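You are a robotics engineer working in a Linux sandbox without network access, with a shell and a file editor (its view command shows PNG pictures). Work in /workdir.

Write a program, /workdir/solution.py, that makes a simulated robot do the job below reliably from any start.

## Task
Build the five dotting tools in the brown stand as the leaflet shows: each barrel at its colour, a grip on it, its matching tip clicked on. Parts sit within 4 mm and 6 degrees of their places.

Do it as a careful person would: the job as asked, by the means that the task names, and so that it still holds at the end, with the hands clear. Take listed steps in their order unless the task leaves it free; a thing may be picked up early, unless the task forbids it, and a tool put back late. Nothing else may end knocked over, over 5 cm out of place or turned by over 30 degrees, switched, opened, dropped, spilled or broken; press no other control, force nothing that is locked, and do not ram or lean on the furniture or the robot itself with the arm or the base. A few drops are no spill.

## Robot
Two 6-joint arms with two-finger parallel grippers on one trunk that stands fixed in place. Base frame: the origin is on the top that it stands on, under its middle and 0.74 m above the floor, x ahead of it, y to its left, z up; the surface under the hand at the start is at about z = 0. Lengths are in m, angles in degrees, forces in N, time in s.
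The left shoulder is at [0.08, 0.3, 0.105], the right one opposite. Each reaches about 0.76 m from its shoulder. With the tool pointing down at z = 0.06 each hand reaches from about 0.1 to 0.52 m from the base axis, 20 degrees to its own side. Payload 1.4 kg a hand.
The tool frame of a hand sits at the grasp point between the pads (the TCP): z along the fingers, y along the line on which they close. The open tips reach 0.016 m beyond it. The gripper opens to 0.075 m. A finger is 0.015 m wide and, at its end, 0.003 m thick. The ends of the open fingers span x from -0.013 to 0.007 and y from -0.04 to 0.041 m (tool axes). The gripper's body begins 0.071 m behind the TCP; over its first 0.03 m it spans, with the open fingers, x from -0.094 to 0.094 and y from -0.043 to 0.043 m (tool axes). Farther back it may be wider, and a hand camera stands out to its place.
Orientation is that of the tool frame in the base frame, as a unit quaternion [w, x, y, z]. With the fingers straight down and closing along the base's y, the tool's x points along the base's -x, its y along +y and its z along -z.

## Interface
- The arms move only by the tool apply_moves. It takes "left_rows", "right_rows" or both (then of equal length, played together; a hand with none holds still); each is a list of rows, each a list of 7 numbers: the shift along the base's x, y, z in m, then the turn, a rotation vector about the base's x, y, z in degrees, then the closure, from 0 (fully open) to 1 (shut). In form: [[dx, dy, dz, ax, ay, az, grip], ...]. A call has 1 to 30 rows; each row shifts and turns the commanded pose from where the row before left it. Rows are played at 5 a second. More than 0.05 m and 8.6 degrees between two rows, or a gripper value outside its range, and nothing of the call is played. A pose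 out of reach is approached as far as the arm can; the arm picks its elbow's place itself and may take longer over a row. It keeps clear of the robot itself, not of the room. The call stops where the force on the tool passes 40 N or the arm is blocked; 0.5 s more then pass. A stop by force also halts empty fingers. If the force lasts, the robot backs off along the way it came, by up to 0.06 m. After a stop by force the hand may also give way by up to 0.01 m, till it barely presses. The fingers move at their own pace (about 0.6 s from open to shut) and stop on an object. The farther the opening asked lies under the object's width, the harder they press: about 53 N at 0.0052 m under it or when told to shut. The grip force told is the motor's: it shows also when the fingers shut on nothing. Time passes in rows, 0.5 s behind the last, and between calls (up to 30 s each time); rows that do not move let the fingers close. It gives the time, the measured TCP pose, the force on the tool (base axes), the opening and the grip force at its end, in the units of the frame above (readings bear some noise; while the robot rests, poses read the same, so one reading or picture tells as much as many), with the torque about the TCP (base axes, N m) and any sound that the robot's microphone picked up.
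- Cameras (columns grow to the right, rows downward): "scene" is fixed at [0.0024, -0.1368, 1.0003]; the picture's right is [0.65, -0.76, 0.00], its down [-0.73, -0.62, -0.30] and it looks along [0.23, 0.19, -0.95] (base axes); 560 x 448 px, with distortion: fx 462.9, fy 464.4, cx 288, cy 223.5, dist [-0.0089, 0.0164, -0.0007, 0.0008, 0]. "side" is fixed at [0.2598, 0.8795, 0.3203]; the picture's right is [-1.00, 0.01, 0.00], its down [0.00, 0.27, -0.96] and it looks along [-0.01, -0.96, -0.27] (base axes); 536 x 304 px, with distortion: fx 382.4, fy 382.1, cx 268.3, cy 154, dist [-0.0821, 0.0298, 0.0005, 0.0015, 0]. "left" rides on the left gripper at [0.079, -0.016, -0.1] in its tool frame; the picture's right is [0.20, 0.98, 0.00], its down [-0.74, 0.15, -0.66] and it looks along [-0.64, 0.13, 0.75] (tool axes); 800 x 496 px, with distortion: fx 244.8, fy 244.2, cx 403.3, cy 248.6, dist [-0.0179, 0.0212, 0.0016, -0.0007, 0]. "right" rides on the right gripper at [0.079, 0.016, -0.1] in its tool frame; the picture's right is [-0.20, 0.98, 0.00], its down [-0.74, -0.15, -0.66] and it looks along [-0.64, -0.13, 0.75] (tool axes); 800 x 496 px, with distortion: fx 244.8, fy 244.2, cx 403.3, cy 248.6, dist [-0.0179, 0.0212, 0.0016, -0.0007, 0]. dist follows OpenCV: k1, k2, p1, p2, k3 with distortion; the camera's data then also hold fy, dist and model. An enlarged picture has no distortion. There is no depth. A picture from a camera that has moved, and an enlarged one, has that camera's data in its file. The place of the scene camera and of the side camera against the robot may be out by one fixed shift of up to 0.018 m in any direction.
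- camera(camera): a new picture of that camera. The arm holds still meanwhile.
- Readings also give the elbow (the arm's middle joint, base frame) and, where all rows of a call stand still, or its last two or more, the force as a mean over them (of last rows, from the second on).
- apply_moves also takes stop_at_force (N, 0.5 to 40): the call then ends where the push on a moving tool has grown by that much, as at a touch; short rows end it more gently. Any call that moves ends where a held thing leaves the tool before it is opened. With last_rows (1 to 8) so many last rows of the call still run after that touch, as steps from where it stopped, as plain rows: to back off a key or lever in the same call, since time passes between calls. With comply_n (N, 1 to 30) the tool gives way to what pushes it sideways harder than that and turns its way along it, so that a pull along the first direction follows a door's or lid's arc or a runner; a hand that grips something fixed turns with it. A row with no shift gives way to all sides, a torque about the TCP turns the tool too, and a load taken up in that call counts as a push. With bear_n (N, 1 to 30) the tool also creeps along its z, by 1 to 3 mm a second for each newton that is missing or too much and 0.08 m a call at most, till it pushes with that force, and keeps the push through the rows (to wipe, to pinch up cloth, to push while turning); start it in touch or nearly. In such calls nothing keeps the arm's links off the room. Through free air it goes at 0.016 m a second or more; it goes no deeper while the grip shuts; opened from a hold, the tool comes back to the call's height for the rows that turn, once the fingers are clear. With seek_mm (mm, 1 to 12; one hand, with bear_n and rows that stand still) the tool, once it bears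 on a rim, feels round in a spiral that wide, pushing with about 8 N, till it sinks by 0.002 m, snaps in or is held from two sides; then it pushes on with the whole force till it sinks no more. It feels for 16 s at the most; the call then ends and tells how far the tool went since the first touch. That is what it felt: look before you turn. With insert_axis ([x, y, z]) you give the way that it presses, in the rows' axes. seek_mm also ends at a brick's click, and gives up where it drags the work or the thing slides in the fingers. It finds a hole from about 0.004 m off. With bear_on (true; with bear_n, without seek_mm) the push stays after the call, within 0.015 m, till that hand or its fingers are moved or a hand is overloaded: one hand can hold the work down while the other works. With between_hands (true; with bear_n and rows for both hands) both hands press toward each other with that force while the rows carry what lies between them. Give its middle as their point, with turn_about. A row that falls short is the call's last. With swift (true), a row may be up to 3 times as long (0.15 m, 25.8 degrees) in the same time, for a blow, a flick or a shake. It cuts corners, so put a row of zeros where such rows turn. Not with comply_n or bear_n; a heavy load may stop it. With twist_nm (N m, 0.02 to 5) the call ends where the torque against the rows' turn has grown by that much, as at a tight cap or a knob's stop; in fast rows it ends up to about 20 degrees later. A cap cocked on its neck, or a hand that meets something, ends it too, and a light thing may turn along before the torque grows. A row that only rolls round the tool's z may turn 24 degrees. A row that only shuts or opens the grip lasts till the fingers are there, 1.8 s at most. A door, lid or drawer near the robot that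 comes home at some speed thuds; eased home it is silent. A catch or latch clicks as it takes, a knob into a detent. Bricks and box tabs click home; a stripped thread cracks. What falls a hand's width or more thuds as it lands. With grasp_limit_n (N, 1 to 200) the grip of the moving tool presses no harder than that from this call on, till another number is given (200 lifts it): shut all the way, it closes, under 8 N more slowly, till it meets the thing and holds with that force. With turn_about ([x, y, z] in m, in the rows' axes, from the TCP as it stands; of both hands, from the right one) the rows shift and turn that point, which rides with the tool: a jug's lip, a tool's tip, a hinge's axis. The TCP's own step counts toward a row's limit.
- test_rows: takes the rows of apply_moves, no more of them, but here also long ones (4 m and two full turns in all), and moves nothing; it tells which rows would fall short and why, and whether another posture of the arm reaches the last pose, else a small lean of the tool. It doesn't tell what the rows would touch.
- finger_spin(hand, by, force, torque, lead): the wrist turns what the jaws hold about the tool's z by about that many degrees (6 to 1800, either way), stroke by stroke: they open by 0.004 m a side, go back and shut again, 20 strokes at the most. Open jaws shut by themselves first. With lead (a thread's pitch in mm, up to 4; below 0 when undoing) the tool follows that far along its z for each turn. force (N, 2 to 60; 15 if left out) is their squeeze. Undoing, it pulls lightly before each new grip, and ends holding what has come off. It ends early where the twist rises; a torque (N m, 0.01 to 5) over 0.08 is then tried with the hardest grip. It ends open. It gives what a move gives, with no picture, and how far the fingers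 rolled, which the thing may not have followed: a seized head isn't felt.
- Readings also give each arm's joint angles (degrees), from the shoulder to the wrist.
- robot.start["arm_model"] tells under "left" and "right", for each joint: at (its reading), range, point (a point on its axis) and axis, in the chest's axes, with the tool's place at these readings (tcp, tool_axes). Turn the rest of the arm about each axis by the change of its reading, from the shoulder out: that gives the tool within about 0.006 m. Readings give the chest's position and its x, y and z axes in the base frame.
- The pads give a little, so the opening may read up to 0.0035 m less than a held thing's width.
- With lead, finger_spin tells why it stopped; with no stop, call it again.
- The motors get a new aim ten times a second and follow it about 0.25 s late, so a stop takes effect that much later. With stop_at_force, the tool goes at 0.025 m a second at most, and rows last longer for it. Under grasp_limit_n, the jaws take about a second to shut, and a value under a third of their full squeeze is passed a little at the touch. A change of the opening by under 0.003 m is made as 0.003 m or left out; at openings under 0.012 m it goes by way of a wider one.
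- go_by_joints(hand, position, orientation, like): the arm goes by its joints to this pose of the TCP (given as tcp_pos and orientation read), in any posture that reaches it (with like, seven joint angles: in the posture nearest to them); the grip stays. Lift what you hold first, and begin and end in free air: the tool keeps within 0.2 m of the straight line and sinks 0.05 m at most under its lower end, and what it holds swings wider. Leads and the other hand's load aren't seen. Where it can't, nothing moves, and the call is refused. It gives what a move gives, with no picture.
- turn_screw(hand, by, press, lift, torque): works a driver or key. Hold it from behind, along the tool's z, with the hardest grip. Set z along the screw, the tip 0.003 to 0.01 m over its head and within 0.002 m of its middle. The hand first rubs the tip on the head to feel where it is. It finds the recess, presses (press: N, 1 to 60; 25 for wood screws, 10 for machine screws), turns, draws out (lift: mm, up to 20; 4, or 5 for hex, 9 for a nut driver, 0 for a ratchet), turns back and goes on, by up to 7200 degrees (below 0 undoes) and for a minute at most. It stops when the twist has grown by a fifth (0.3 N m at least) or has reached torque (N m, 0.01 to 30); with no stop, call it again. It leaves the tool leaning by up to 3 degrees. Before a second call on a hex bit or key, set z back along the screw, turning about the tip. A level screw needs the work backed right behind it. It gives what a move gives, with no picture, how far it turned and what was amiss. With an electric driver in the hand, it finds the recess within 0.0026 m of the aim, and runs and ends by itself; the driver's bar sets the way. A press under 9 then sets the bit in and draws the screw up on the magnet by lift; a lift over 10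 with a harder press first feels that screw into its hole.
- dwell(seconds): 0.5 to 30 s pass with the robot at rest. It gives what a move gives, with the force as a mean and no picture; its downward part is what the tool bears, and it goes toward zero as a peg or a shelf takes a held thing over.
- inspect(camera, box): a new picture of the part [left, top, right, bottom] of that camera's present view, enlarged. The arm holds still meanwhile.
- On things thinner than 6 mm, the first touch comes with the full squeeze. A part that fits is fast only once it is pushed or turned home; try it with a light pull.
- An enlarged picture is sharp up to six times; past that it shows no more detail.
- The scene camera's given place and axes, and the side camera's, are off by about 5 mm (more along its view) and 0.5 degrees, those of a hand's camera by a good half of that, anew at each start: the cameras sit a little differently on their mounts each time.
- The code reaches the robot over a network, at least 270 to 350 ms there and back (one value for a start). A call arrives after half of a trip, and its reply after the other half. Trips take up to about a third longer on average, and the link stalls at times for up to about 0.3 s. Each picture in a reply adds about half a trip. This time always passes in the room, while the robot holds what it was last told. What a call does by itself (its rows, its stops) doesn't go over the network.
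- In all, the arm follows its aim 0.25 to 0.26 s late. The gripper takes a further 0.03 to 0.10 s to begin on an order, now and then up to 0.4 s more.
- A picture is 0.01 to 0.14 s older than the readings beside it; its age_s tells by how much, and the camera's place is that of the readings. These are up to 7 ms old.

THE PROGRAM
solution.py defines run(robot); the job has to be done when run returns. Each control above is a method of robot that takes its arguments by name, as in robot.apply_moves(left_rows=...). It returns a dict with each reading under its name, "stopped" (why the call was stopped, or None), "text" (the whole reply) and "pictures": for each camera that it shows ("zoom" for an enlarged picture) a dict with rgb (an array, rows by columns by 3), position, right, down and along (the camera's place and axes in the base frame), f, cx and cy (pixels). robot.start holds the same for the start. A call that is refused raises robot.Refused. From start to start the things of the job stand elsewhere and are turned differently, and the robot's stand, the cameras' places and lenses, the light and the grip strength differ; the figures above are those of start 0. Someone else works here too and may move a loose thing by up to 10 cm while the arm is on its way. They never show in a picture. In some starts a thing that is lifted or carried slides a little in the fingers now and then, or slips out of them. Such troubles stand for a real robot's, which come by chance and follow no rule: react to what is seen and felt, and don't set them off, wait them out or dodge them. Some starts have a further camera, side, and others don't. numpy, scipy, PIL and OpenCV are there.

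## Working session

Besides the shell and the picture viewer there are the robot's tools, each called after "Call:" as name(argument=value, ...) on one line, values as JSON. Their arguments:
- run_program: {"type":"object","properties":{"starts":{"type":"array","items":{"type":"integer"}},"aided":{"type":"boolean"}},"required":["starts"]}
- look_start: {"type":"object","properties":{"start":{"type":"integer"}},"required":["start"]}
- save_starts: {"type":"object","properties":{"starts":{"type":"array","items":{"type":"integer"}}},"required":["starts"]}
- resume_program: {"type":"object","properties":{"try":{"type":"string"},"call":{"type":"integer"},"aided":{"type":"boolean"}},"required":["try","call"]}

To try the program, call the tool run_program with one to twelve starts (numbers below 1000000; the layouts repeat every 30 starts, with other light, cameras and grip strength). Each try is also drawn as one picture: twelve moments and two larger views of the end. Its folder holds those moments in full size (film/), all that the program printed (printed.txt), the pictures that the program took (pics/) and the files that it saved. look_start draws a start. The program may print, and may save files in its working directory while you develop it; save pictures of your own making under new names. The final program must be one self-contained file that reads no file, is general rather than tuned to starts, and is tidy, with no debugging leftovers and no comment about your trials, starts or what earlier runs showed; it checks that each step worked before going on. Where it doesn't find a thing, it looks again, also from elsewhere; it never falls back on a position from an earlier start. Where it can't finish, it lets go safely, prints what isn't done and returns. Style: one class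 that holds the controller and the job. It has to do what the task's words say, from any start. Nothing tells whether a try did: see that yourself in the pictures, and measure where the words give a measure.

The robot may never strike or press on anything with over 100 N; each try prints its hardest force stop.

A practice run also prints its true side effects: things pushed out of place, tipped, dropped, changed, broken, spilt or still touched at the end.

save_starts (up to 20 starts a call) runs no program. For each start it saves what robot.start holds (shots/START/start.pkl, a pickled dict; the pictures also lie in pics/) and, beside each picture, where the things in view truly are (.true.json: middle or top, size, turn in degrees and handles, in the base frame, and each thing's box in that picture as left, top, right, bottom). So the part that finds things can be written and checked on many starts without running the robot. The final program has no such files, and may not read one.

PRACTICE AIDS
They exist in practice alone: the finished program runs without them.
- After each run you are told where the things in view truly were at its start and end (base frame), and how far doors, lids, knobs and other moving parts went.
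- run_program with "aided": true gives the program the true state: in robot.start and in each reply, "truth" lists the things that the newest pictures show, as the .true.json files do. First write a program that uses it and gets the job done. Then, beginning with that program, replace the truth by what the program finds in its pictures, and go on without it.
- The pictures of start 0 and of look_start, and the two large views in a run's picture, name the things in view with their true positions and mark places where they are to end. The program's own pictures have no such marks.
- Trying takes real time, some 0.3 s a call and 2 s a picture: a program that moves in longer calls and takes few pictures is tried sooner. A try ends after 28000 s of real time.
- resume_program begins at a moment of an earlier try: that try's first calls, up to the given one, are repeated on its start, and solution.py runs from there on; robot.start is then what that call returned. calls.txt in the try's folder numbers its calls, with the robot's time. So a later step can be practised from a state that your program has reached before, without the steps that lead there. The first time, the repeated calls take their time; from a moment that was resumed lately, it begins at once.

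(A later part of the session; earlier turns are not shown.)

View /workdir/v/a.png

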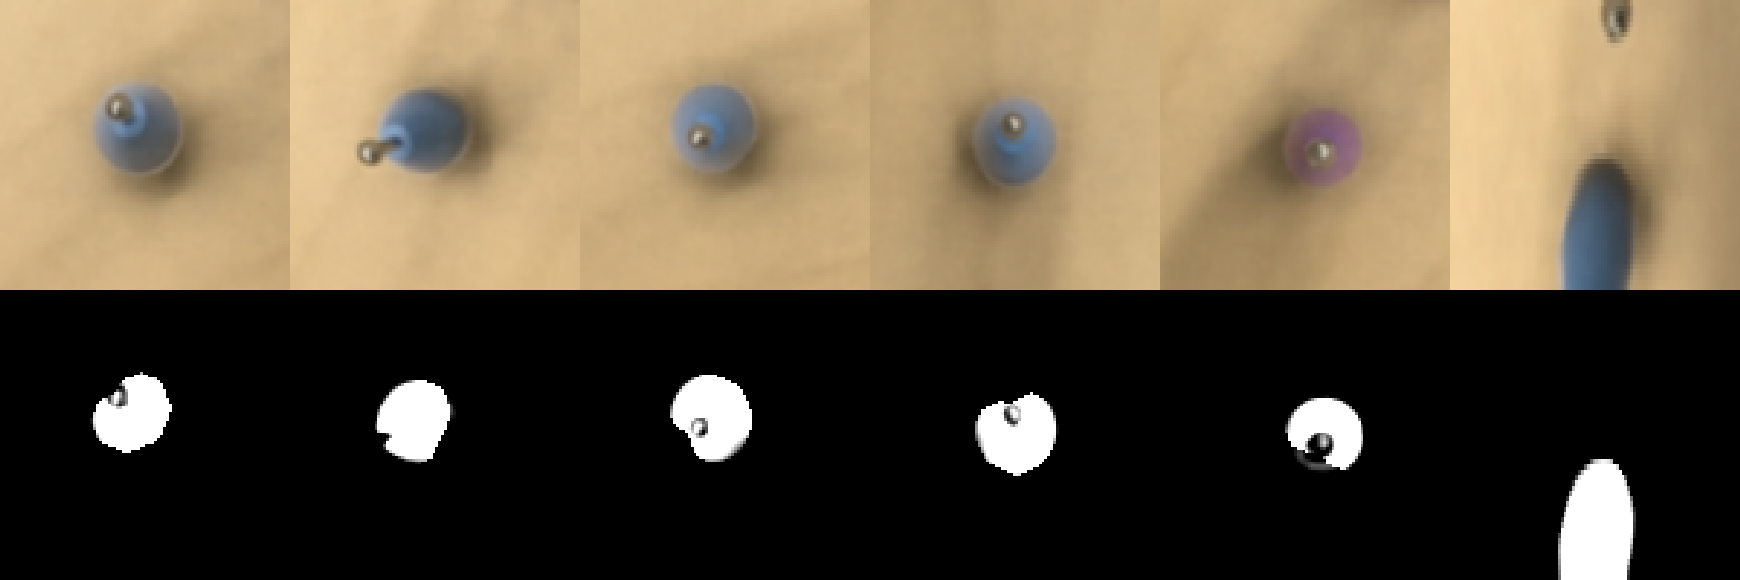

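```bash
cd /workdir && ls -la . src dev && wc -l src/*.py && cat build.sh && cat dev/r4.py
```

```text
.:
total 152
drwxr-xr-x  9 agent agent   4096 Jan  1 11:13 .
drwxr-xr-x 22 root  root    4096 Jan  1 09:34 ..
-rwxr-xr-x  1 agent agent    180 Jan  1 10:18 build.sh
drwxr-xr-x  2 agent agent   4096 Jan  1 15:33 dev
-rwxr-xr-x  1 agent agent    606 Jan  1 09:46 m.py
drwxr-xr-x  2 agent agent   4096 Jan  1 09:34 pics
-rwxr-xr-x  1 agent agent    280 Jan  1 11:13 res.sh
drwxr-xr-x 37 agent agent   4096 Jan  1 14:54 runs
drwxr-xr-x 32 agent agent   4096 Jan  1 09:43 shots
-rw-r--r--  1 agent agent 102563 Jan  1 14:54 solution.py
drwxr-xr-x  2 agent agent   4096 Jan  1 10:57 src
drwxr-xr-x  3 agent agent   4096 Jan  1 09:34 start0
drwxr-xr-x  2 agent agent   4096 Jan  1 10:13 v

dev:
total 3148
drwxr-xr-x 2 agent agent    4096 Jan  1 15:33 .
drwxr-xr-x 9 agent agent    4096 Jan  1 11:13 ..
-rw-r--r-- 1 agent agent    3173 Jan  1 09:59 base.py
-rw-r--r-- 1 agent agent  104230 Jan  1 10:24 c3.pkl
-rw-r--r-- 1 agent agent    1582 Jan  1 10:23 c3.py
-rw-r--r-- 1 agent agent     614 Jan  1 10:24 c4.py
-rw-r--r-- 1 agent agent     370 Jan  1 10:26 c5.py
-rw-r--r-- 1 agent agent    1566 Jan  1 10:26 c6.py
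-rw-r--r-- 1 agent agent 2876755 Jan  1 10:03 cal.pkl
-rw-r--r-- 1 agent agent    5069 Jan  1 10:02 cal.py
-rw-r--r-- 1 agent agent    1852 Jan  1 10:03 cal2.py
-rw-r--r-- 1 agent agent     640 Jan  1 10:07 col.py
-rw-r--r-- 1 agent agent    1283 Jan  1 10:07 col2.py
-rw-r--r-- 1 agent agent     414 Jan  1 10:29 d1.py
-rw-r--r-- 1 agent agent     769 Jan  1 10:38 d2.py
-rw-r--r-- 1 agent agent     200 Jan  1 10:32 d3.py
-rw-r--r-- 1 agent agent     904 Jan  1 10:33 d4.py
-rw-r--r-- 1 agent agent     841 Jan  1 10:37 d5.py
-rw-r--r-- 1 agent agent     953 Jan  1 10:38 d6.py
-rw-r--r-- 1 agent agent    1155 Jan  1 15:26 d7.py
-rw-r--r-- 1 agent agent    1456 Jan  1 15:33 d8.py
-rw-r--r-- 1 agent agent    1107 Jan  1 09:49 e1.py
-rw-r--r-- 1 agent agent    1057 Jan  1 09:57 e2.py
-rw-r--r-- 1 agent agent    1349 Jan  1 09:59 e3.py
-rw-r--r-- 1 agent agent    1091 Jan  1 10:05 e4.py
-rw-r--r-- 1 agent agent     332 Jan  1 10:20 f1.py
-rw-r--r-- 1 agent agent    2817 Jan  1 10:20 f2.py
-rw-r--r-- 1 agent agent     502 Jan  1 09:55 g1.py
-rw-r--r-- 1 agent agent    1145 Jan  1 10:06 g2.py
-rw-r--r-- 1 agent agent     574 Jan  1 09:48 k1.py
-rw-r--r-- 1 agent agent    1715 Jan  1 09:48 kin.py
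-rw-r--r-- 1 agent agent    2462 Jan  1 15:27 off.py
-rw-r--r-- 1 agent agent    1496 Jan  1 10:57 p1.py
-rw-r--r-- 1 agent agent     387 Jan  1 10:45 p2.py
-rw-r--r-- 1 agent agent     738 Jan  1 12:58 p3.py
-rw-r--r-- 1 agent agent     512 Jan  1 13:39 p4.py
-rw-r--r-- 1 agent agent    2323 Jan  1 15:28 p5.py
-rw-r--r-- 1 agent agent     786 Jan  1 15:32 p6.py
-rw-r--r-- 1 agent agent     424 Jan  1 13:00 pic.py
-rw-r--r-- 1 agent agent    3782 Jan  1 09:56 pnp.py
-rw-r--r-- 1 agent agent    1278 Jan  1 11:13 q1.py
-rw-r--r-- 1 agent agent     265 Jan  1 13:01 q2.py
-rw-r--r-- 1 agent agent    1045 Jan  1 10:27 r1.py
-rw-r--r-- 1 agent agent     787 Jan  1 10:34 r2.py
-rw-r--r-- 1 agent agent     409 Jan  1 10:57 r3.py
-rw-r--r-- 1 agent agent     507 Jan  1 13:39 r4.py
-rw-r--r-- 1 agent agent     630 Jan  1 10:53 s1.py
-rw-r--r-- 1 agent agent    3077 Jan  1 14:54 s2.py
-rw-r--r-- 1 agent agent    2614 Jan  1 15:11 s3.py
-rw-r--r-- 1 agent agent     985 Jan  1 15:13 s4.py
-rw-r--r-- 1 agent agent    2688 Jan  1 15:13 s5.py
-rw-r--r-- 1 agent agent    2785 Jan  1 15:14 s6.py
-rw-r--r-- 1 agent agent     916 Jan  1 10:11 t1.py
-rw-r--r-- 1 agent agent     700 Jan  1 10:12 t2.py
-rw-r--r-- 1 agent agent    1224 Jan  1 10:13 t3.py
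-rw-r--r-- 1 agent agent    1192 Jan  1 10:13 t4.py
-rw-r--r-- 1 agent agent     212 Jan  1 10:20 t5.py
-rwxr-xr-x 1 agent agent     258 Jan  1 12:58 tl.sh
-rw-r--r-- 1 agent agent    1511 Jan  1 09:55 vis.py

src:
total 124
drwxr-xr-x 2 agent agent  4096 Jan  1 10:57 .
drwxr-xr-x 9 agent agent  4096 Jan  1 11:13 ..
-rw-r--r-- 1 agent agent 23063 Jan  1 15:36 00_head.py
-rw-r--r-- 1 agent agent  7183 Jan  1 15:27 10_arm.py
-rw-r--r-- 1 agent agent  9773 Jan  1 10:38 20_vision.py
-rw-r--r-- 1 agent agent 12568 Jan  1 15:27 30_motion.py
-rw-r--r-- 1 agent agent  6670 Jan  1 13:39 40_calibrate.py
-rw-r--r-- 1 agent agent  7842 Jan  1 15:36 50_parts.py
-rw-r--r-- 1 agent agent  7443 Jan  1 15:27 60_plan.py
-rw-r--r-- 1 agent agent 15964 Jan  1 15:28 70_handle.py
-rw-r--r-- 1 agent agent  6470 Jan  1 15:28 80_job.py
-rw-r--r-- 1 agent agent  5569 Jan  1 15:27 90_debug.py
   468 src/00_head.py
   123 src/10_arm.py
   155 src/20_vision.py
   223 src/30_motion.py
   114 src/40_calibrate.py
   134 src/50_parts.py
   116 src/60_plan.py
   297 src/70_handle.py
   139 src/80_job.py
    77 src/90_debug.py
  1846 total
#!/bin/bash
# build.sh [tail files...]
cd /workdir; cat src/[0-8]*.py "$@" > solution.py; python3 -c "import ast;ast.parse(open('/workdir/solution.py').read())"; wc -l solution.py
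def run(robot):
    b = Debug(Proxy(robot))
    cal = b.calibrate
    def quiet():
        b.quiet = True; cal(); b.quiet = False; del b.__dict__['calibrate']
    b.calibrate = quiet
    t0 = time.process_time()
    try:
        b.build()
    except Exception: note(traceback.format_exc()); print(traceback.format_exc())
    note('END cpu', time.process_time() - t0, 'heights', ' '.join(f'{p.seat[:2]}{p.kind[0]}:{p.height*1000:.1f}' for p in b.parts if p.seat))
    if robot.start.get('truth'): verdict(b)
```

```bash
cd /workdir && cat src/0*.py src/1*.py src/2*.py
```

```text
"""Builds the five dotting tools in the brown stand: the barrels, then the grips, then the tips.

Each arm is first calibrated against the stand. Parts are located by fitting their outlines to the
hand cameras' pictures, and each one is lined up with its seat in the pictures of both hands before
it is pushed home. Poses are 4x4 matrices in the base frame; a part's origin is the middle of the end
that points down in the finished tool, and its z is its axis.
"""
from itertools import permutations
from types import SimpleNamespace as Record

import cv2
import numpy as np
from scipy.linalg import block_diag
from scipy.ndimage import binary_fill_holes
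from scipy.sparse.csgraph import dijkstra
from scipy.spatial.distance import cdist
from scipy.spatial.transform import Rotation

MM = 0.001
DEG = np.pi / 180
AHEAD, LEFT, UP = np.eye(3)
POINTING_DOWN = np.diag([-1.0, 1.0, -1.0])
OTHER = {"left": "right", "right": "left"}
SIDE = {"left": 1, "right": -1}

# Colours as log(red / green) and log(blue / green), less those of the wooden board.
COLOURS = {"red": (0.58, 0.14), "yellow": (0.05, -0.58), "green": (-0.58, -0.16),
           "blue": (-0.45, 0.53), "purple": (0.14, 0.66)}
GREY = np.array([-0.13, 0.24])
BACKGROUNDS = [(0.0, 0.0), (0.14, -0.1), GREY]

# Parts as (height, radius) along their axes; bores as (height, radius) of each open end.
PROFILES = {
    "barrel": MM * np.array([(0, 4.7), (0.8, 5.5), (74, 5.5), (74.01, 4.25), (111.3, 4.25), (112, 3.55)]),
    "grip": MM * np.array([(0, 6.9), (30, 6.9)]),
    "tip": MM * np.array([(0, 6.6), (0.4, 7), (12, 7), (25, 2.9)]),
}
BORES = {"barrel": [], "grip": [(0, 4.9 * MM), (30 * MM, 4.9 * MM)], "tip": [(0, 4.8 * MM)]}
PIN_LENGTH, PIN_RADIUS = 15 * MM, 2 * MM
# How a lying part slopes, and how high its middle then is: a barrel lies on the board or in the rack.
LYING_SLOPES = {"barrel": 0, "grip": 0, "tip": 0.22}
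LYING_HEIGHTS = {"barrel": (5.5 * MM, 15 * MM), "grip": (7 * MM,), "tip": (6.7 * MM,)}
# How far over its hole's floor a part ends, and how far it slides into or onto what takes it.
SEAT_HEIGHTS = {"barrel": 0, "grip": 74 * MM, "tip": 104.5 * MM}
ENTRY_DEPTHS = {"barrel": 30 * MM, "grip": 38 * MM, "tip": 7.5 * MM}
# How far a part may be off its seat's axis to be lowered, and how far it may end over its seat.
ENTRY_TOLERANCES = {"barrel": 1.1 * MM, "grip": 0.7 * MM, "tip": 0.6 * MM}
SEAT_TOLERANCE = 2.5 * MM
# Ways to hold a part, in degrees and mm, the best first: the fingers' pitch from the axis, how far their ends pass
# it and at what height; the part's width there, the least height of a finger on it, the heights for merely moving
# it, the height for pressing it home from above, and the most force for that in N.
HOLDS = {
    "barrel": Record(pitches=(68, 73, 63, 78, 58, 85, 40), depths=(7, 5, 3.5), heights=(87, 92), width=8.5, lowest=75,
                     any_heights=(87, 55, 25), press_height=98, force=8),
    "grip": Record(pitches=(30, 20, 40, 10, 50, 0, 60, 70, 80, 90), depths=(8, 5, 3.5), heights=(20, 23), width=14,
                   lowest=8, any_heights=(15, 8, 22), press_height=14, force=8),
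    "tip": Record(pitches=(72, 77, 67, 82, 62, 87, 52, 92, 40, 25), depths=(5, 4, 3), heights=(10.5, 12), width=14,
                  lowest=2.3, any_heights=(8, 11, 4), press_height=5, force=33),
}
ANY_PITCHES, ANY_DEPTHS = (90, -90, 103, -103, 75, -75, 118, -118, 60, -60, 30, 0), (5, 3.5, 2)
PRESS_PITCHES = DEG * np.array([11, 14, 8, 18])
TIP_START_FORCE = 4
WRIST_COMPLIANCE = 5.8 * DEG

# The stand's origin is the top of its middle hole; its y runs along the row.
STAND_TOP, BOARD_TOP = 49 * MM, 9 * MM
HOLE_SPACING = 46 * MM
HOLE_RADIUS, CHAMFER_RADIUS, CHAMFER_DEPTH = 5.78 * MM, 6.78 * MM, 1.26 * MM
DOT_OFFSET, DOT_RADIUS = MM * np.array([-28, 0, 0.2]), 7.92 * MM
STAND_FAR_EDGE = 32.1 * MM
STAND_BOX = MM * np.array([(-46, -120, -40), (34, 120, 0)])
BOARD_BOXES = MM * np.array([[(-116, -400, -60), (184, 400, -40)],
                             [(-46, 160, -40), (-36, 370, -25)], [(6, 160, -40), (16, 370, -25)]])
LEAFLET_FOOT, LEAFLET_LEAN = MM * np.array([185, 0, -49]), 15 * DEG
LEAFLET_BOX = MM * np.array([(0, -300, 0), (100, 300, 330)])
WITHIN_WALLS = MM * np.array([(-1000, -620, -1000), (390, 620, 600)])
WORK_AREA = MM * np.array([(-260, -600, -70), (200, 600, 60)])

# The robot: the radius of its middle post by height, an arm's base, and spheres for the links from the wrist back,
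# each as the joint before it, its shares of the link's length along and across it, and its radius in mm.
POST_HEIGHTS, POST_RADII = MM * np.array([(70, 110), (55, 42)])
BASE_BOXES = MM * np.array([[(-40, -112, 0), (41, 112, 56)], [(-38, -44, 0), (49, 44, 133)]])
LINK_SPHERES = np.array([(4, 0.45, 0.06, 38), (3, 1.1, -0.23, 42), (3, 0.19, 0.02, 45), (2, 0.98, 0, 50),
                         (2, 0.85, -0.04, 48), (2, 0.66, -0.07, 40), (2, 0.49, -0.1, 40), (2, 0.33, -0.08, 43),
                         (2, 0.1, -0.2, 75), (1, 1, 0, 46), (1, 0.8, 0, 45), (1, 0.6, -0.02, 45), (1, 0.4, -0.04, 45),
                         (1, 0.17, -0.01, 47), (1, -0.03, -0.01, 47)])
UPPER_ARM = slice(-6, None)

# A finger in the tool frame: its flat side at FINGER_FLAT, and by z its sloping side and thickness.
FINGER_FLAT, FINGER_END = 6.5 * MM, 15.6 * MM
FINGER_Z = MM * np.array([-71, -52, -40, -10, 15.6])
FINGER_SLOPE = MM * np.array([-95, -95, -56, -28, -5])
FINGER_THICKNESS = MM * np.array([30, 28, 21.5, 7.4, 3])
FULL_OPENING, FINGER_GAP = 75 * MM, 6 * MM
HOVER, RISES = 55 * MM, MM * np.array([0, 12, 30, 55])
ARM_GAP, TRAVEL_GAP, TRAVEL_FLOOR = 10 * MM, 12 * MM, 45 * MM
JOINT_WEIGHTS = np.array([1, 1, 1, 0.6, 0.6, 0.4])
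SIGHT_STEPS = MM * np.r_[1:20:2, 20:60:4, 60:200:7]

# What is expected of an arm's errors: its joints' offsets, scales and sag per N m, its base, its camera's mounting.
JOINT_ERRORS, BASE_ERRORS, MOUNT_ERRORS = slice(0, 18), slice(18, 21), slice(21, 27)
ERROR_MEANS = np.r_[np.zeros(12), DEG * np.array([0, 0.07, 0.05, 0.4, 1.2, 1.2]), np.zeros(9)]
ERROR_SIZES = np.r_[DEG * np.array([0.5, 0.5, 0.5, 3, 2, 3]), np.full(6, 0.007),
                    DEG * np.array([0.01, 0.03, 0.08, 0.2, 0.6, 0.6]), np.full(6, 2.5 * MM), np.full(3, 0.3 * DEG)]
CALIBRATION_HEADINGS = [(0, 10), (10, 55), (55, 60), (45, 35), (75, 10), (30, 0), (-15, 25)]
STAND_SPOTS = [(0.26, 0.06), (0.26, 0.16), (0.26, -0.06), (0.36, 0.06), (0.2, 0)]
# Spots to look at for parts, from the stand's first place; the first ones are where the parts are laid out.
SEARCH_SPOTS = MM * np.array([(0, 265), (-100, -130), (50, -200), (-100, -260), (50, -350), (-100, -390),
                              (-110, 30), (-110, 180), (110, 80), (110, -70), (130, 260), (0, 420), (-130, 340),
                              (0, -490), (150, -450), (160, -270), (0, 0), (-200, -100), (-200, 100)])
LAID_OUT_SPOTS = 6
# The share of its outline that a picture has to bear out for a part to be taken as there.
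LEAST_QUALITY = {"barrel": 0.6, "grip": 0.7, "tip": 0.55}
MOST_STEPS, MOST_SETBACKS, PASSES = 18, 5, 3
FIXED = 1e-12 * np.eye(6)


def among(thing, things):
    return any(thing is other for other in things)


def unit(v):
    return v / np.maximum(np.linalg.norm(v, axis=-1, keepdims=True), 1e-12)


def turn(vector):
    """The rotation matrices of rotation vectors."""
    vector = np.asarray(vector, float)
    return Rotation.from_rotvec(vector.reshape(-1, 3)).as_matrix().reshape(vector.shape + (3,))


def turn_vector(matrix):
    return Rotation.from_matrix(matrix).as_rotvec()


def pose(rotation, position):
    rotation, position = np.asarray(rotation), np.asarray(position)
    result = np.zeros(np.broadcast_shapes(rotation.shape[:-2], position.shape[:-1]) + (4, 4))
    result[..., :3, :3], result[..., :3, 3], result[..., 3, 3] = rotation, position, 1
    return result


def pose_along(axis, position):
    """A pose whose z is the axis; if that lies flat, its x points down."""
    x = unit(np.cross(LEFT if abs(axis[2]) > 0.8 else np.cross(UP, axis), axis))
    return pose(np.column_stack([x, np.cross(axis, x), axis]), position)


def place(frame, points):
    """Points given in a frame, in the frame's parent."""
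    return np.asarray(points) @ np.swapaxes(frame[..., :3, :3], -1, -2) + (
        frame[..., None, :3, 3] if frame.ndim > 2 else frame[:3, 3])


def within(frame, points):
    """Points given in a frame's parent, in the frame."""
    return (points - frame[:3, 3]) @ frame[:3, :3]


def shifted(frame, shift):
    return pose(frame[..., :3, :3], frame[..., :3, 3] + shift)


def twisted(frame, twist):
    """A frame shifted by twist[:3] and turned about its origin by twist[3:]."""
    return pose(turn(twist[..., 3:]) @ frame[..., :3, :3], frame[..., :3, 3] + twist[..., :3])


def twist_between(start, end):
    rotation = end[..., :3, :3] @ np.swapaxes(start[..., :3, :3], -1, -2)
    return np.concatenate([end[..., :3, 3] - start[..., :3, 3], turn_vector(rotation)], -1)


def carry(lever):
    """Restates a twist about one point as a twist about a point this much farther on."""
    result = np.eye(6)
    result[:3, 3:] = np.cross(np.eye(3), lever).T
    return result


def spread(shift, angle, axes=np.eye(3)):
    """The covariance of a twist from its standard deviations along and about the axes."""
    both = np.kron(np.eye(2), axes)
    return both @ np.diag(np.r_[np.broadcast_to(shift, 3), np.broadcast_to(angle, 3)] ** 2) @ both.T


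def heading(azimuth, pitch):
    """Tool axes for fingers that are raised by pitch from straight down toward the azimuth."""
    return turn(np.multiply.outer(azimuth, UP)) @ turn(np.multiply.outer(pitch, -LEFT)) @ POINTING_DOWN


def grid(*axes):
    return [a.ravel() for a in np.meshgrid(*axes, indexing="ij")]


def circle(count):
    angle = np.linspace(0, 2 * np.pi, count, endpoint=False)
    return np.column_stack([np.cos(angle), np.sin(angle), np.zeros(count)])


def outside_distance(excess):
    """The signed distance to a solid from the amounts by which a point passes each of its limits."""
    return np.linalg.norm(np.maximum(excess, 0), axis=-1) + np.minimum(excess.max(-1), 0)


def box_distance(points, box):
    return outside_distance(np.maximum(box[0] - points, points - box[1]))


def part_distance(points, part):
    local = within(part.pose, points)
    height, radius = local[..., 2], np.hypot(local[..., 0], local[..., 1])
    profile = PROFILES[part.kind]
    length = profile[-1, 0] + (PIN_LENGTH if part.kind == "tip" else 0)
    surface = np.interp(height, *profile.T, right=PIN_RADIUS if part.kind == "tip" else None)
    return outside_distance(np.stack([radius - surface, np.maximum(-height, height - length)], -1))


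def part_spheres(kind):
    """Spheres (x, y, z, radius) in a part's frame that stand for it."""
    profile = PROFILES[kind]
    heights = np.arange(4 * MM, profile[-1, 0] + (PIN_LENGTH if kind == "tip" else 0), 7 * MM)
    return np.column_stack([0 * heights, 0 * heights, heights, np.interp(heights, *profile.T)])


def part_points(part):
    """Points all over a part's surface."""
    return place(part.pose, np.vstack([r * circle(12) + h * UP for h, r in PROFILES[part.kind]]))


def middle(part):
    return place(part.pose, PROFILES[part.kind][-1, 0] / 2 * UP)


def new_part(kind, colour, axis, position):
    """A part; its seat is the colour of the tool that it has been built into."""
    return Record(kind=kind, colour=colour, pose=pose_along(axis, position), quality=0, seat=None, height=np.inf, clicked=False)


def same_place(part, other):
    return np.linalg.norm(middle(part) - middle(other)) < 12 * MM


def same(part, other):
    """Whether two findings must be of one part: there is but one barrel and one tip of each colour."""
    return same_place(part, other) or part.kind != "grip" and (part.kind, part.colour) == (other.kind, other.colour)


def grasp_at(pitch, depth, height):
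    """The tool's pose in a part's frame, with the fingers' ends so deep past the axis at that height."""
    rotation = heading(0 * pitch, pitch)
    return pose(rotation, np.multiply.outer(height, UP) - rotation[..., 2] * np.expand_dims(FINGER_END - depth, -1))


def grasps(kind, for_seating):
    """(cost, grasp), the best first. Those for seating a part leave its lower end free."""
    hold = HOLDS[kind]
    choices = (hold.pitches, hold.depths, hold.heights) if for_seating else (ANY_PITCHES, ANY_DEPTHS, hold.any_heights)
    pitch, depth, height = (values * size for values, size in zip(grid(*choices), (DEG, MM, MM)))
    costs = (abs(abs(pitch) - pitch[0]) / (25 * DEG) + abs(depth - depth[0]) / (5 * MM)
             + abs(height - height[0]) / (HOLDS[kind].heights[0] * MM))
    free = height - FINGER_FLAT * np.sin(pitch) - depth * np.cos(pitch) > hold.lowest * MM
    tools = grasp_at(pitch, depth, height)
    return [(costs[k], tools[k]) for k in np.argsort(costs) if free[k] or not for_seating]


def way_down(tools):
    """The tool's poses on its way straight down to these, from the last to the first."""
    return np.array([shifted(tools, rise * UP) for rise in RISES])


def open_width(kind):
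    return HOLDS[kind].width * MM + 2 * FINGER_GAP


SPINS = pose(turn(np.outer(np.arange(0, 360, 10) * DEG, UP)), np.zeros(3))


def hand_distance(points, opening):
    """The distance from points in the tool frame to the fingers and the gripper's body."""
    x, y, z = points[..., 0], np.abs(points[..., 1]) - opening / 2, points[..., 2]
    fingers = np.stack([np.maximum(x - FINGER_FLAT, 0.7 * (np.interp(z, FINGER_Z, FINGER_SLOPE) - x)),
                        np.maximum(-y, y - np.interp(z, FINGER_Z, FINGER_THICKNESS)),
                        np.maximum(z - FINGER_END, FINGER_Z[0] - z)], -1)
    body = MM * np.array([(-95, -45, -200), (8, 45, -68)])
    return np.minimum(outside_distance(fingers), box_distance(points, body))


def hand_spheres(opening, camera):
    """Spheres (x, y, z, radius) in the tool frame that stand for the hand."""
    spheres = []
    for z, count in ((14, 3), (10, 3), (4, 3), (-4, 3), (-14, 3), (-26, 3), (-40, 3), (-58, 4)):
        radius = np.interp(z * MM, FINGER_Z, FINGER_THICKNESS) / 2
        slope = np.interp(z * MM, FINGER_Z, FINGER_SLOPE)
        for x in np.linspace(FINGER_FLAT - radius, slope + radius, count):
            spheres += [(x, side * (opening / 2 + radius), z * MM, radius) for side in (-1, 1)]
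    spheres += [(-90 * MM, side * (opening / 2 + y * MM), -57 * MM, 6 * MM) for side in (-1, 1) for y in (6, 22)]
    spheres += [(x * MM, y * MM, -78 * MM, 18 * MM) for x in (-9, -44, -79) for y in (-29, 0, 29)]
    spheres += [(-44 * MM, 0, z * MM, 32 * MM) for z in (-115, -150)] + [(-44 * MM, 0, -185 * MM, 42 * MM)]
    spheres += [(x * MM, camera[1], -118 * MM, 9 * MM) for x in (10, 32, 54)]
    return np.array(spheres + [(*(camera + MM * np.array([5, 0, -6])), 18 * MM)])


def part_outline(part, eye):
    """The edges that a part shows to an eye, as (points, tangents, outward directions, look inside)."""
    eye = within(part.pose, eye)
    profile = PROFILES[part.kind]
< truncated lines 308-501 >
...          size=np.array([width, height]), wood=np.median(chroma(board), axis=(0, 1)),
                      slots=np.arange(len(ERROR_MEANS)) + len(ERROR_MEANS) * list(SIDE).index(hand),
                      errors=ERROR_MEANS.copy(), closure=0.0, held=None, in_hand=None)

    def error_spread(self, hand):
        """The covariance of an arm's errors. Its readings are zeroed on the tool's place at the start."""
        arm = self.arms[hand]
        mix = np.diag(ERROR_SIZES)
        mix[BASE_ERRORS, :6] = -np.cross(arm.axes, arm.tool[:3, 3] - arm.points).T * ERROR_SIZES[:6]
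        return mix @ mix.T

    @staticmethod
    def read_camera(picture):
        axes = np.column_stack([picture["right"], picture["down"], picture["along"]])
        return pose(Rotation.from_matrix(axes).as_matrix(), picture["position"])

    def read_pose(self, hand):
        w, x, y, z = self.readings[hand + "_orientation"]
        return pose(Rotation.from_quat([x, y, z, w]).as_matrix(), self.readings[hand + "_tcp_pos"])

    def joints(self, hand):
        """The joint readings, taken from the tool's pose, which is told more finely."""
        return self.inverse(hand, self.read_pose(hand))[0][0]

    def opening(self, hand):
        return self.readings[hand + "_opening"]

    def forward(self, hand, joints):
        """The tool's pose as it would be read, and a point on and the direction of each joint's axis."""
        arm = self.arms[hand]
        joints = np.atleast_2d(joints)
        frame = np.tile(np.eye(4), (len(joints), 1, 1))
        points, axes = [], []
        for point, axis, change in zip(arm.points, arm.axes, (joints - arm.at).T):
            points.append(frame[:, :3, :3] @ point + frame[:, :3, 3])
            axes.append(frame[:, :3, :3] @ axis)
            rotation = turn(np.outer(change, axis))
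            frame = frame @ pose(rotation, point - rotation @ point)
        return frame @ arm.tool, np.stack(points, 1), np.stack(axes, 1)

    def inverse(self, hand, poses):
        """The joint angles at which these poses are read, and how far they are inside their limits."""
        arm = self.arms[hand]
        poses = np.concatenate([arm.tool[None], np.reshape(poses, (-1, 4, 4))])
        wrist = poses[:, :3, :3] @ arm.wrist + poses[:, :3, 3] - arm.points[0] * (1, 1, 0)
        swing = np.arctan2(wrist[:, 1], wrist[:, 0])
        rest = turn(np.outer(-swing, UP)) @ poses[:, :3, :3] @ POINTING_DOWN
        pitch = np.arctan2(rest[:, 0, 2], rest[:, 2, 2])
        yaw, roll = -np.arcsin(np.clip(rest[:, 1, 2], -1, 1)), np.arctan2(rest[:, 1, 0], rest[:, 1, 1])
        upper, fore, last = arm.links
        span = (np.hypot(wrist[:, 0], wrist[:, 1]) + 1j * wrist[:, 2] - arm.shoulder
                - last * np.exp(-1j * (pitch - pitch[0])))
        cosine = (abs(span) ** 2 - abs(upper) ** 2 - abs(fore) ** 2) / (2 * abs(upper) * abs(fore))
        elbow = np.arccos(np.clip(cosine, -1, 1))
        elbow -= elbow[0]
        shoulder = np.angle((upper + fore * np.exp(-1j * elbow)) / span)
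        angles = np.column_stack([swing, shoulder, elbow, pitch - shoulder - elbow, yaw, roll])
        senses = np.sign(arm.axes[range(6), [2, 1, 1, 1, 0, 2]])
        joints = (arm.at + senses * (angles - angles[0]))[1:]
        margin = np.minimum(joints - arm.limits[:, 0], arm.limits[:, 1] - joints).min(1)
        return joints, np.where(abs(cosine[1:]) < 0.97, margin, -1)

    def error_factors(self, hand, joints):
        """By how much each joint is off for a unit of its offset, of its scale's error and of its sag."""
        tools, points, axes = self.forward(hand, joints)
        hand_middle = place(tools, [(-0.044, 0, -0.1)])[:, 0]
        torque = np.zeros(points.shape[:2])
        for mass, where, carried_by in ((1.1, points[:, 2], 2), (0.9, points[:, 3], 3),
                                        (0.6, points[:, 4], 4), (0.7, hand_middle, 6)):
            moment = np.cross(where[:, None] - points, -9.8 * mass * UP)
            torque[:, :carried_by] += (moment * axes).sum(-1)[:, :carried_by]
        return np.stack([np.ones_like(torque), np.atleast_2d(joints) - self.arms[hand].at, torque], 1)

    def joint_errors(self, hand, joints):
        return (self.error_factors(hand, joints) * self.arms[hand].errors[JOINT_ERRORS].reshape(3, 6)).sum(1)

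    def true_forward(self, hand, joints):
        """As forward, but where the arm truly is, as well as the calibration knows."""
        tools, points, axes = self.forward(hand, joints + self.joint_errors(hand, joints))
        shift = self.arms[hand].errors[BASE_ERRORS]
        return shifted(tools, shift), points + shift, axes

    def tool_pose(self, hand):
        return self.true_forward(hand, self.joints(hand))[0][0]

    def reach(self, hand, poses):
        """The joint readings at which the tool truly has these poses, and their margins."""
        true, margin = self.inverse(hand, shifted(poses, -self.arms[hand].errors[BASE_ERRORS]))
        joints = true - self.joint_errors(hand, true - self.joint_errors(hand, true))
        limits = self.arms[hand].limits
        return joints, np.where(margin == -1, -1, np.minimum(joints - limits[:, 0], limits[:, 1] - joints).min(1))
    # ----- Pictures -----

    def camera_model(self, hand, joints):
        """Where a camera is expected, how each unknown of the calibration twists it, and what is left to chance."""
        arm = self.arms[hand]
        tool, points, axes = (value[0] for value in self.true_forward(hand, joints))
        camera = tool @ arm.mount
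        motion = np.hstack([np.cross(axes, camera[:3, 3] - points), axes]).T
        terms = np.zeros((6, len(self.covariance)))
        terms[:, arm.slots] = np.hstack([*(motion * factors for factors in self.error_factors(hand, joints)[0]),
                                         np.eye(6, 3), np.kron(np.eye(2), tool[:3, :3])])
        if self.stand:
            terms[:, -6:] = -carry(camera[:3, 3] - self.stand.pose[:3, 3])
        return camera, terms, spread(0.3 * MM, 0.1 * DEG) + (0.12 * DEG) ** 2 * motion @ motion.T

    def make_view(self, hand, picture):
        arm = self.arms[hand]
        read = self.read_camera(picture)
        joints = self.inverse(hand, read @ np.linalg.inv(arm.read_mount))[0][0]
        camera, terms, noise = self.camera_model(hand, joints)
        rgb = cv2.GaussianBlur(picture["rgb"].astype(np.float32), (0, 0), 0.8)
        return Record(hand=hand, read=read, joints=joints, pose=camera, spread=terms @ self.covariance @ terms.T + noise,
                      focal=picture["f"], centre=np.array([picture["cx"], picture["cy"]]), size=np.array(rgb.shape[1::-1]),
                      hands=[(self.tool_pose(name), self.opening(name)) for name in self.arms],
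                      rgb=rgb, light=np.log(rgb + 8), chroma=chroma(rgb) - np.float32(arm.wood), members={})

    def photograph(self, hand, points, border):
        """An enlarged picture of the points and so much around them."""
        arm = self.arms[hand]
        wide = Record(pose=self.tool_pose(hand) @ arm.mount, focal=arm.focal, centre=arm.centre)
        points = np.reshape(points, (-1, 3))
        pixels = project(wide, points)
        border = border * arm.focal / np.linalg.norm(points - wide.pose[:3, 3], axis=1, keepdims=True)
        low, high = (np.clip(end, 0, arm.size) for end in ((pixels - border).min(0), (pixels + border).max(0)))
        half = np.clip(((high - low) / arm.size).max(), 1 / 6, 1) * arm.size / 2
        centre = np.clip((low + high) / 2, half, arm.size - half)
        reply = self.robot.inspect(camera=hand, box=np.r_[centre - half, centre + half].round().astype(int).tolist())
        return self.make_view(hand, reply["pictures"]["zoom"])

    def seen_tool(self, view):
        """The pose of the tool that goes with a view of its own camera."""
        return view.pose @ np.linalg.inv(self.arms[view.hand].mount)

    def sight_clearance(self, eye, points, hands, skip=()):
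        """By how much the lines from an eye to the points miss the parts, the stand and the hands."""
        offset = eye[..., None, :] - points
        length = np.linalg.norm(offset, axis=-1, keepdims=True)
        steps = np.minimum(SIGHT_STEPS, 0.9 * length)
        samples = points[..., None, :] + (offset / length)[..., None, :] * steps[..., None]
        distances = [hand_distance(within(tool, samples), opening) for tool, opening in hands]
        distances += [part_distance(samples, part) for part in self.parts if not among(part, skip)]
        if self.stand and not among(self.stand, skip):
            distances.append(box_distance(within(self.stand.pose, samples), STAND_BOX) + MM)
        return np.min(distances + [np.ones(samples.shape[:-1])], axis=(0, -1))

    def edges(self, view, body):
        """The body's edges in the picture, without those that something hides."""
        eye = view.pose[:3, 3]
        found = []
        for points, tangents, outward, look in OUTLINES[body.kind](body, eye):
            points, axes = place(body.pose, points), body.pose[:3, :3]
            across = np.cross(tangents @ axes.T, points - eye)
            across *= np.sign((across * (outward @ axes.T)).sum(1, keepdims=True))
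            normals, pixels = unit(across @ view.pose[:3, :2]), project(view, points)
            shown = ((pixels > 3) & (pixels < view.size - 4)).all(1)
            if body.kind != "fingers" and shown.any():
                shown[shown] = self.sight_clearance(eye, points[shown], view.hands, [body]) > 0.6 * MM
            if shown.sum() >= 4:
                scale = view.focal / np.median(within(view.pose, points)[:, 2])
                found.append(Record(points=points[shown], pixels=pixels[shown], normals=normals[shown],
                                    look=look, scale=scale))
        return found

    @staticmethod
    def best_shift(view, edges, reach):
        """The shift within reach that lays the edges best on the picture, and their strengths there."""
        gap = max(1.5, 0.5 * MM * edges[0].scale, reach * edges[0].scale / 18)
        steps = np.arange(0, reach * edges[0].scale + gap / 2, gap)
        shifts = np.column_stack(grid(*[np.r_[-steps[:0:-1], steps]] * 2))
        strengths = np.hstack([edge_strength(view, e.look, e.pixels + shifts[:, None], e.normals, 1.2 * gap)
                               for e in edges])
        best = np.argmax(strengths.mean(1) - 0.03 * np.linalg.norm(shifts, axis=1) / (reach * edges[0].scale))
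        return shifts[best], strengths[best]

    @staticmethod
    def find_edge(view, edge, reach):
        """How many pixels outward from each point of the edge the picture shows it, and how clearly."""
        gap = max(1.5, reach / 6)
        offsets = np.linspace(-reach, reach, 33)
        pixels = edge.pixels[:, None] + offsets[:, None] * edge.normals[:, None]
        normals = edge.normals[:, None]
        strength = edge_strength(view, edge.look, pixels, normals, max(1.4 * gap, 0.45 * MM * edge.scale))
        slope = np.linalg.norm(sample(view.rgb, pixels + gap / 2 * normals)
                               - sample(view.rgb, pixels - gap / 2 * normals), axis=-1)
        score = strength * np.sqrt(slope) * np.exp(-0.5 * (offsets / reach) ** 2)
        peak = score.argmax(1)
        rows = np.arange(len(peak))
        weights = np.maximum(slope - 0.6 * slope[rows, peak, None], 0) + 1e-9
        weights *= np.abs(offsets - offsets[peak, None]) <= gap
        return weights @ offsets / weights.sum(1), strength[rows, peak]

    def fit(self, views, bodies, spreads, reach):
        """Moves the views and the bodies, within their spreads, till the outlines lie on the pictures.

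        Returns the share of each body's outline (columns) that each picture (rows) bears out.
        """
        things = [*views, *bodies]
        priors = [thing.pose for thing in things]
        stiffness = block_diag(*(np.linalg.inv(s) for s in [view.spread for view in views] + spreads))
        support = np.zeros((len(views), len(bodies)))
        for search in (None, None, 1.6 * MM, 1.6 * MM, 0.8 * MM, 0.8 * MM, 0.4 * MM, 0.3 * MM):
            rows, misses, trusts, sizes = [], [], [], []
            for v, view in enumerate(views):
                for b, body in enumerate(bodies):
                    edges = self.edges(view, body)
                    borne_out = []
                    for k, edge in enumerate(edges):
                        if search:
                            pixels = max(2.5, search * edge.scale)
                            miss, trust = self.find_edge(view, edge, pixels)
                        else:
                            if body.kind == "stand" and edge.look == "dark":
                                continue
                            if body.kind not in PROFILES or k == 0:
                                shift, strength = self.best_shift(view, edges if body.kind in PROFILES else [edge], reach)
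                            pixels = 3 * MM * edge.scale
                            miss, trust = edge.normals @ shift, np.full(len(edge.pixels), strength.mean() ** 4)
                        local = within(view.pose, edge.points)
                        gradient = np.column_stack([edge.normals, -(edge.normals * local[:, :2]).sum(1) / local[:, 2]])
                        gradient = (gradient * view.focal / local[:, 2:]) @ view.pose[:3, :3].T
                        row = np.zeros((len(miss), len(things), 6))
                        for index, sense in ((v, -1), (len(views) + b, 1)):
                            lever = edge.points - things[index].pose[:3, 3]
                            row[:, index] = sense * np.hstack([gradient, np.cross(lever, gradient)])
                        rows.append(row.reshape(len(miss), -1))
                        misses.append(miss)
                        trusts.append(trust)
                        sizes.append(np.full(len(miss), pixels / 3))
                        borne_out.append(trust * (np.abs(miss) < max(1.2, 0.22 * MM * edge.scale)))
                    support[v, b] = np.concatenate(borne_out).mean() if borne_out else 0
            if not rows:
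                break
            rows, misses, trusts, sizes = map(np.concatenate, (rows, misses, trusts, sizes))
            strayed = np.concatenate([twist_between(prior, thing.pose) for prior, thing in zip(priors, things)])
            step = np.zeros_like(strayed)
            for slack in (3, 2, 1, 1):
                weights = trusts / (1 + ((misses - rows @ step) / (slack * sizes)) ** 2) / (2 * sizes) ** 2
                covariance = np.linalg.inv((rows.T * weights) @ rows + stiffness)
                step = covariance @ ((rows.T * weights) @ misses - stiffness @ strayed)
            for k, thing in enumerate(things):
                own = slice(6 * k, 6 * k + 6)
                thing.pose, thing.doubt = twisted(thing.pose, step[own]), covariance[own, own]
            reach = max(reach / 2, 2 * MM)
        return support
```

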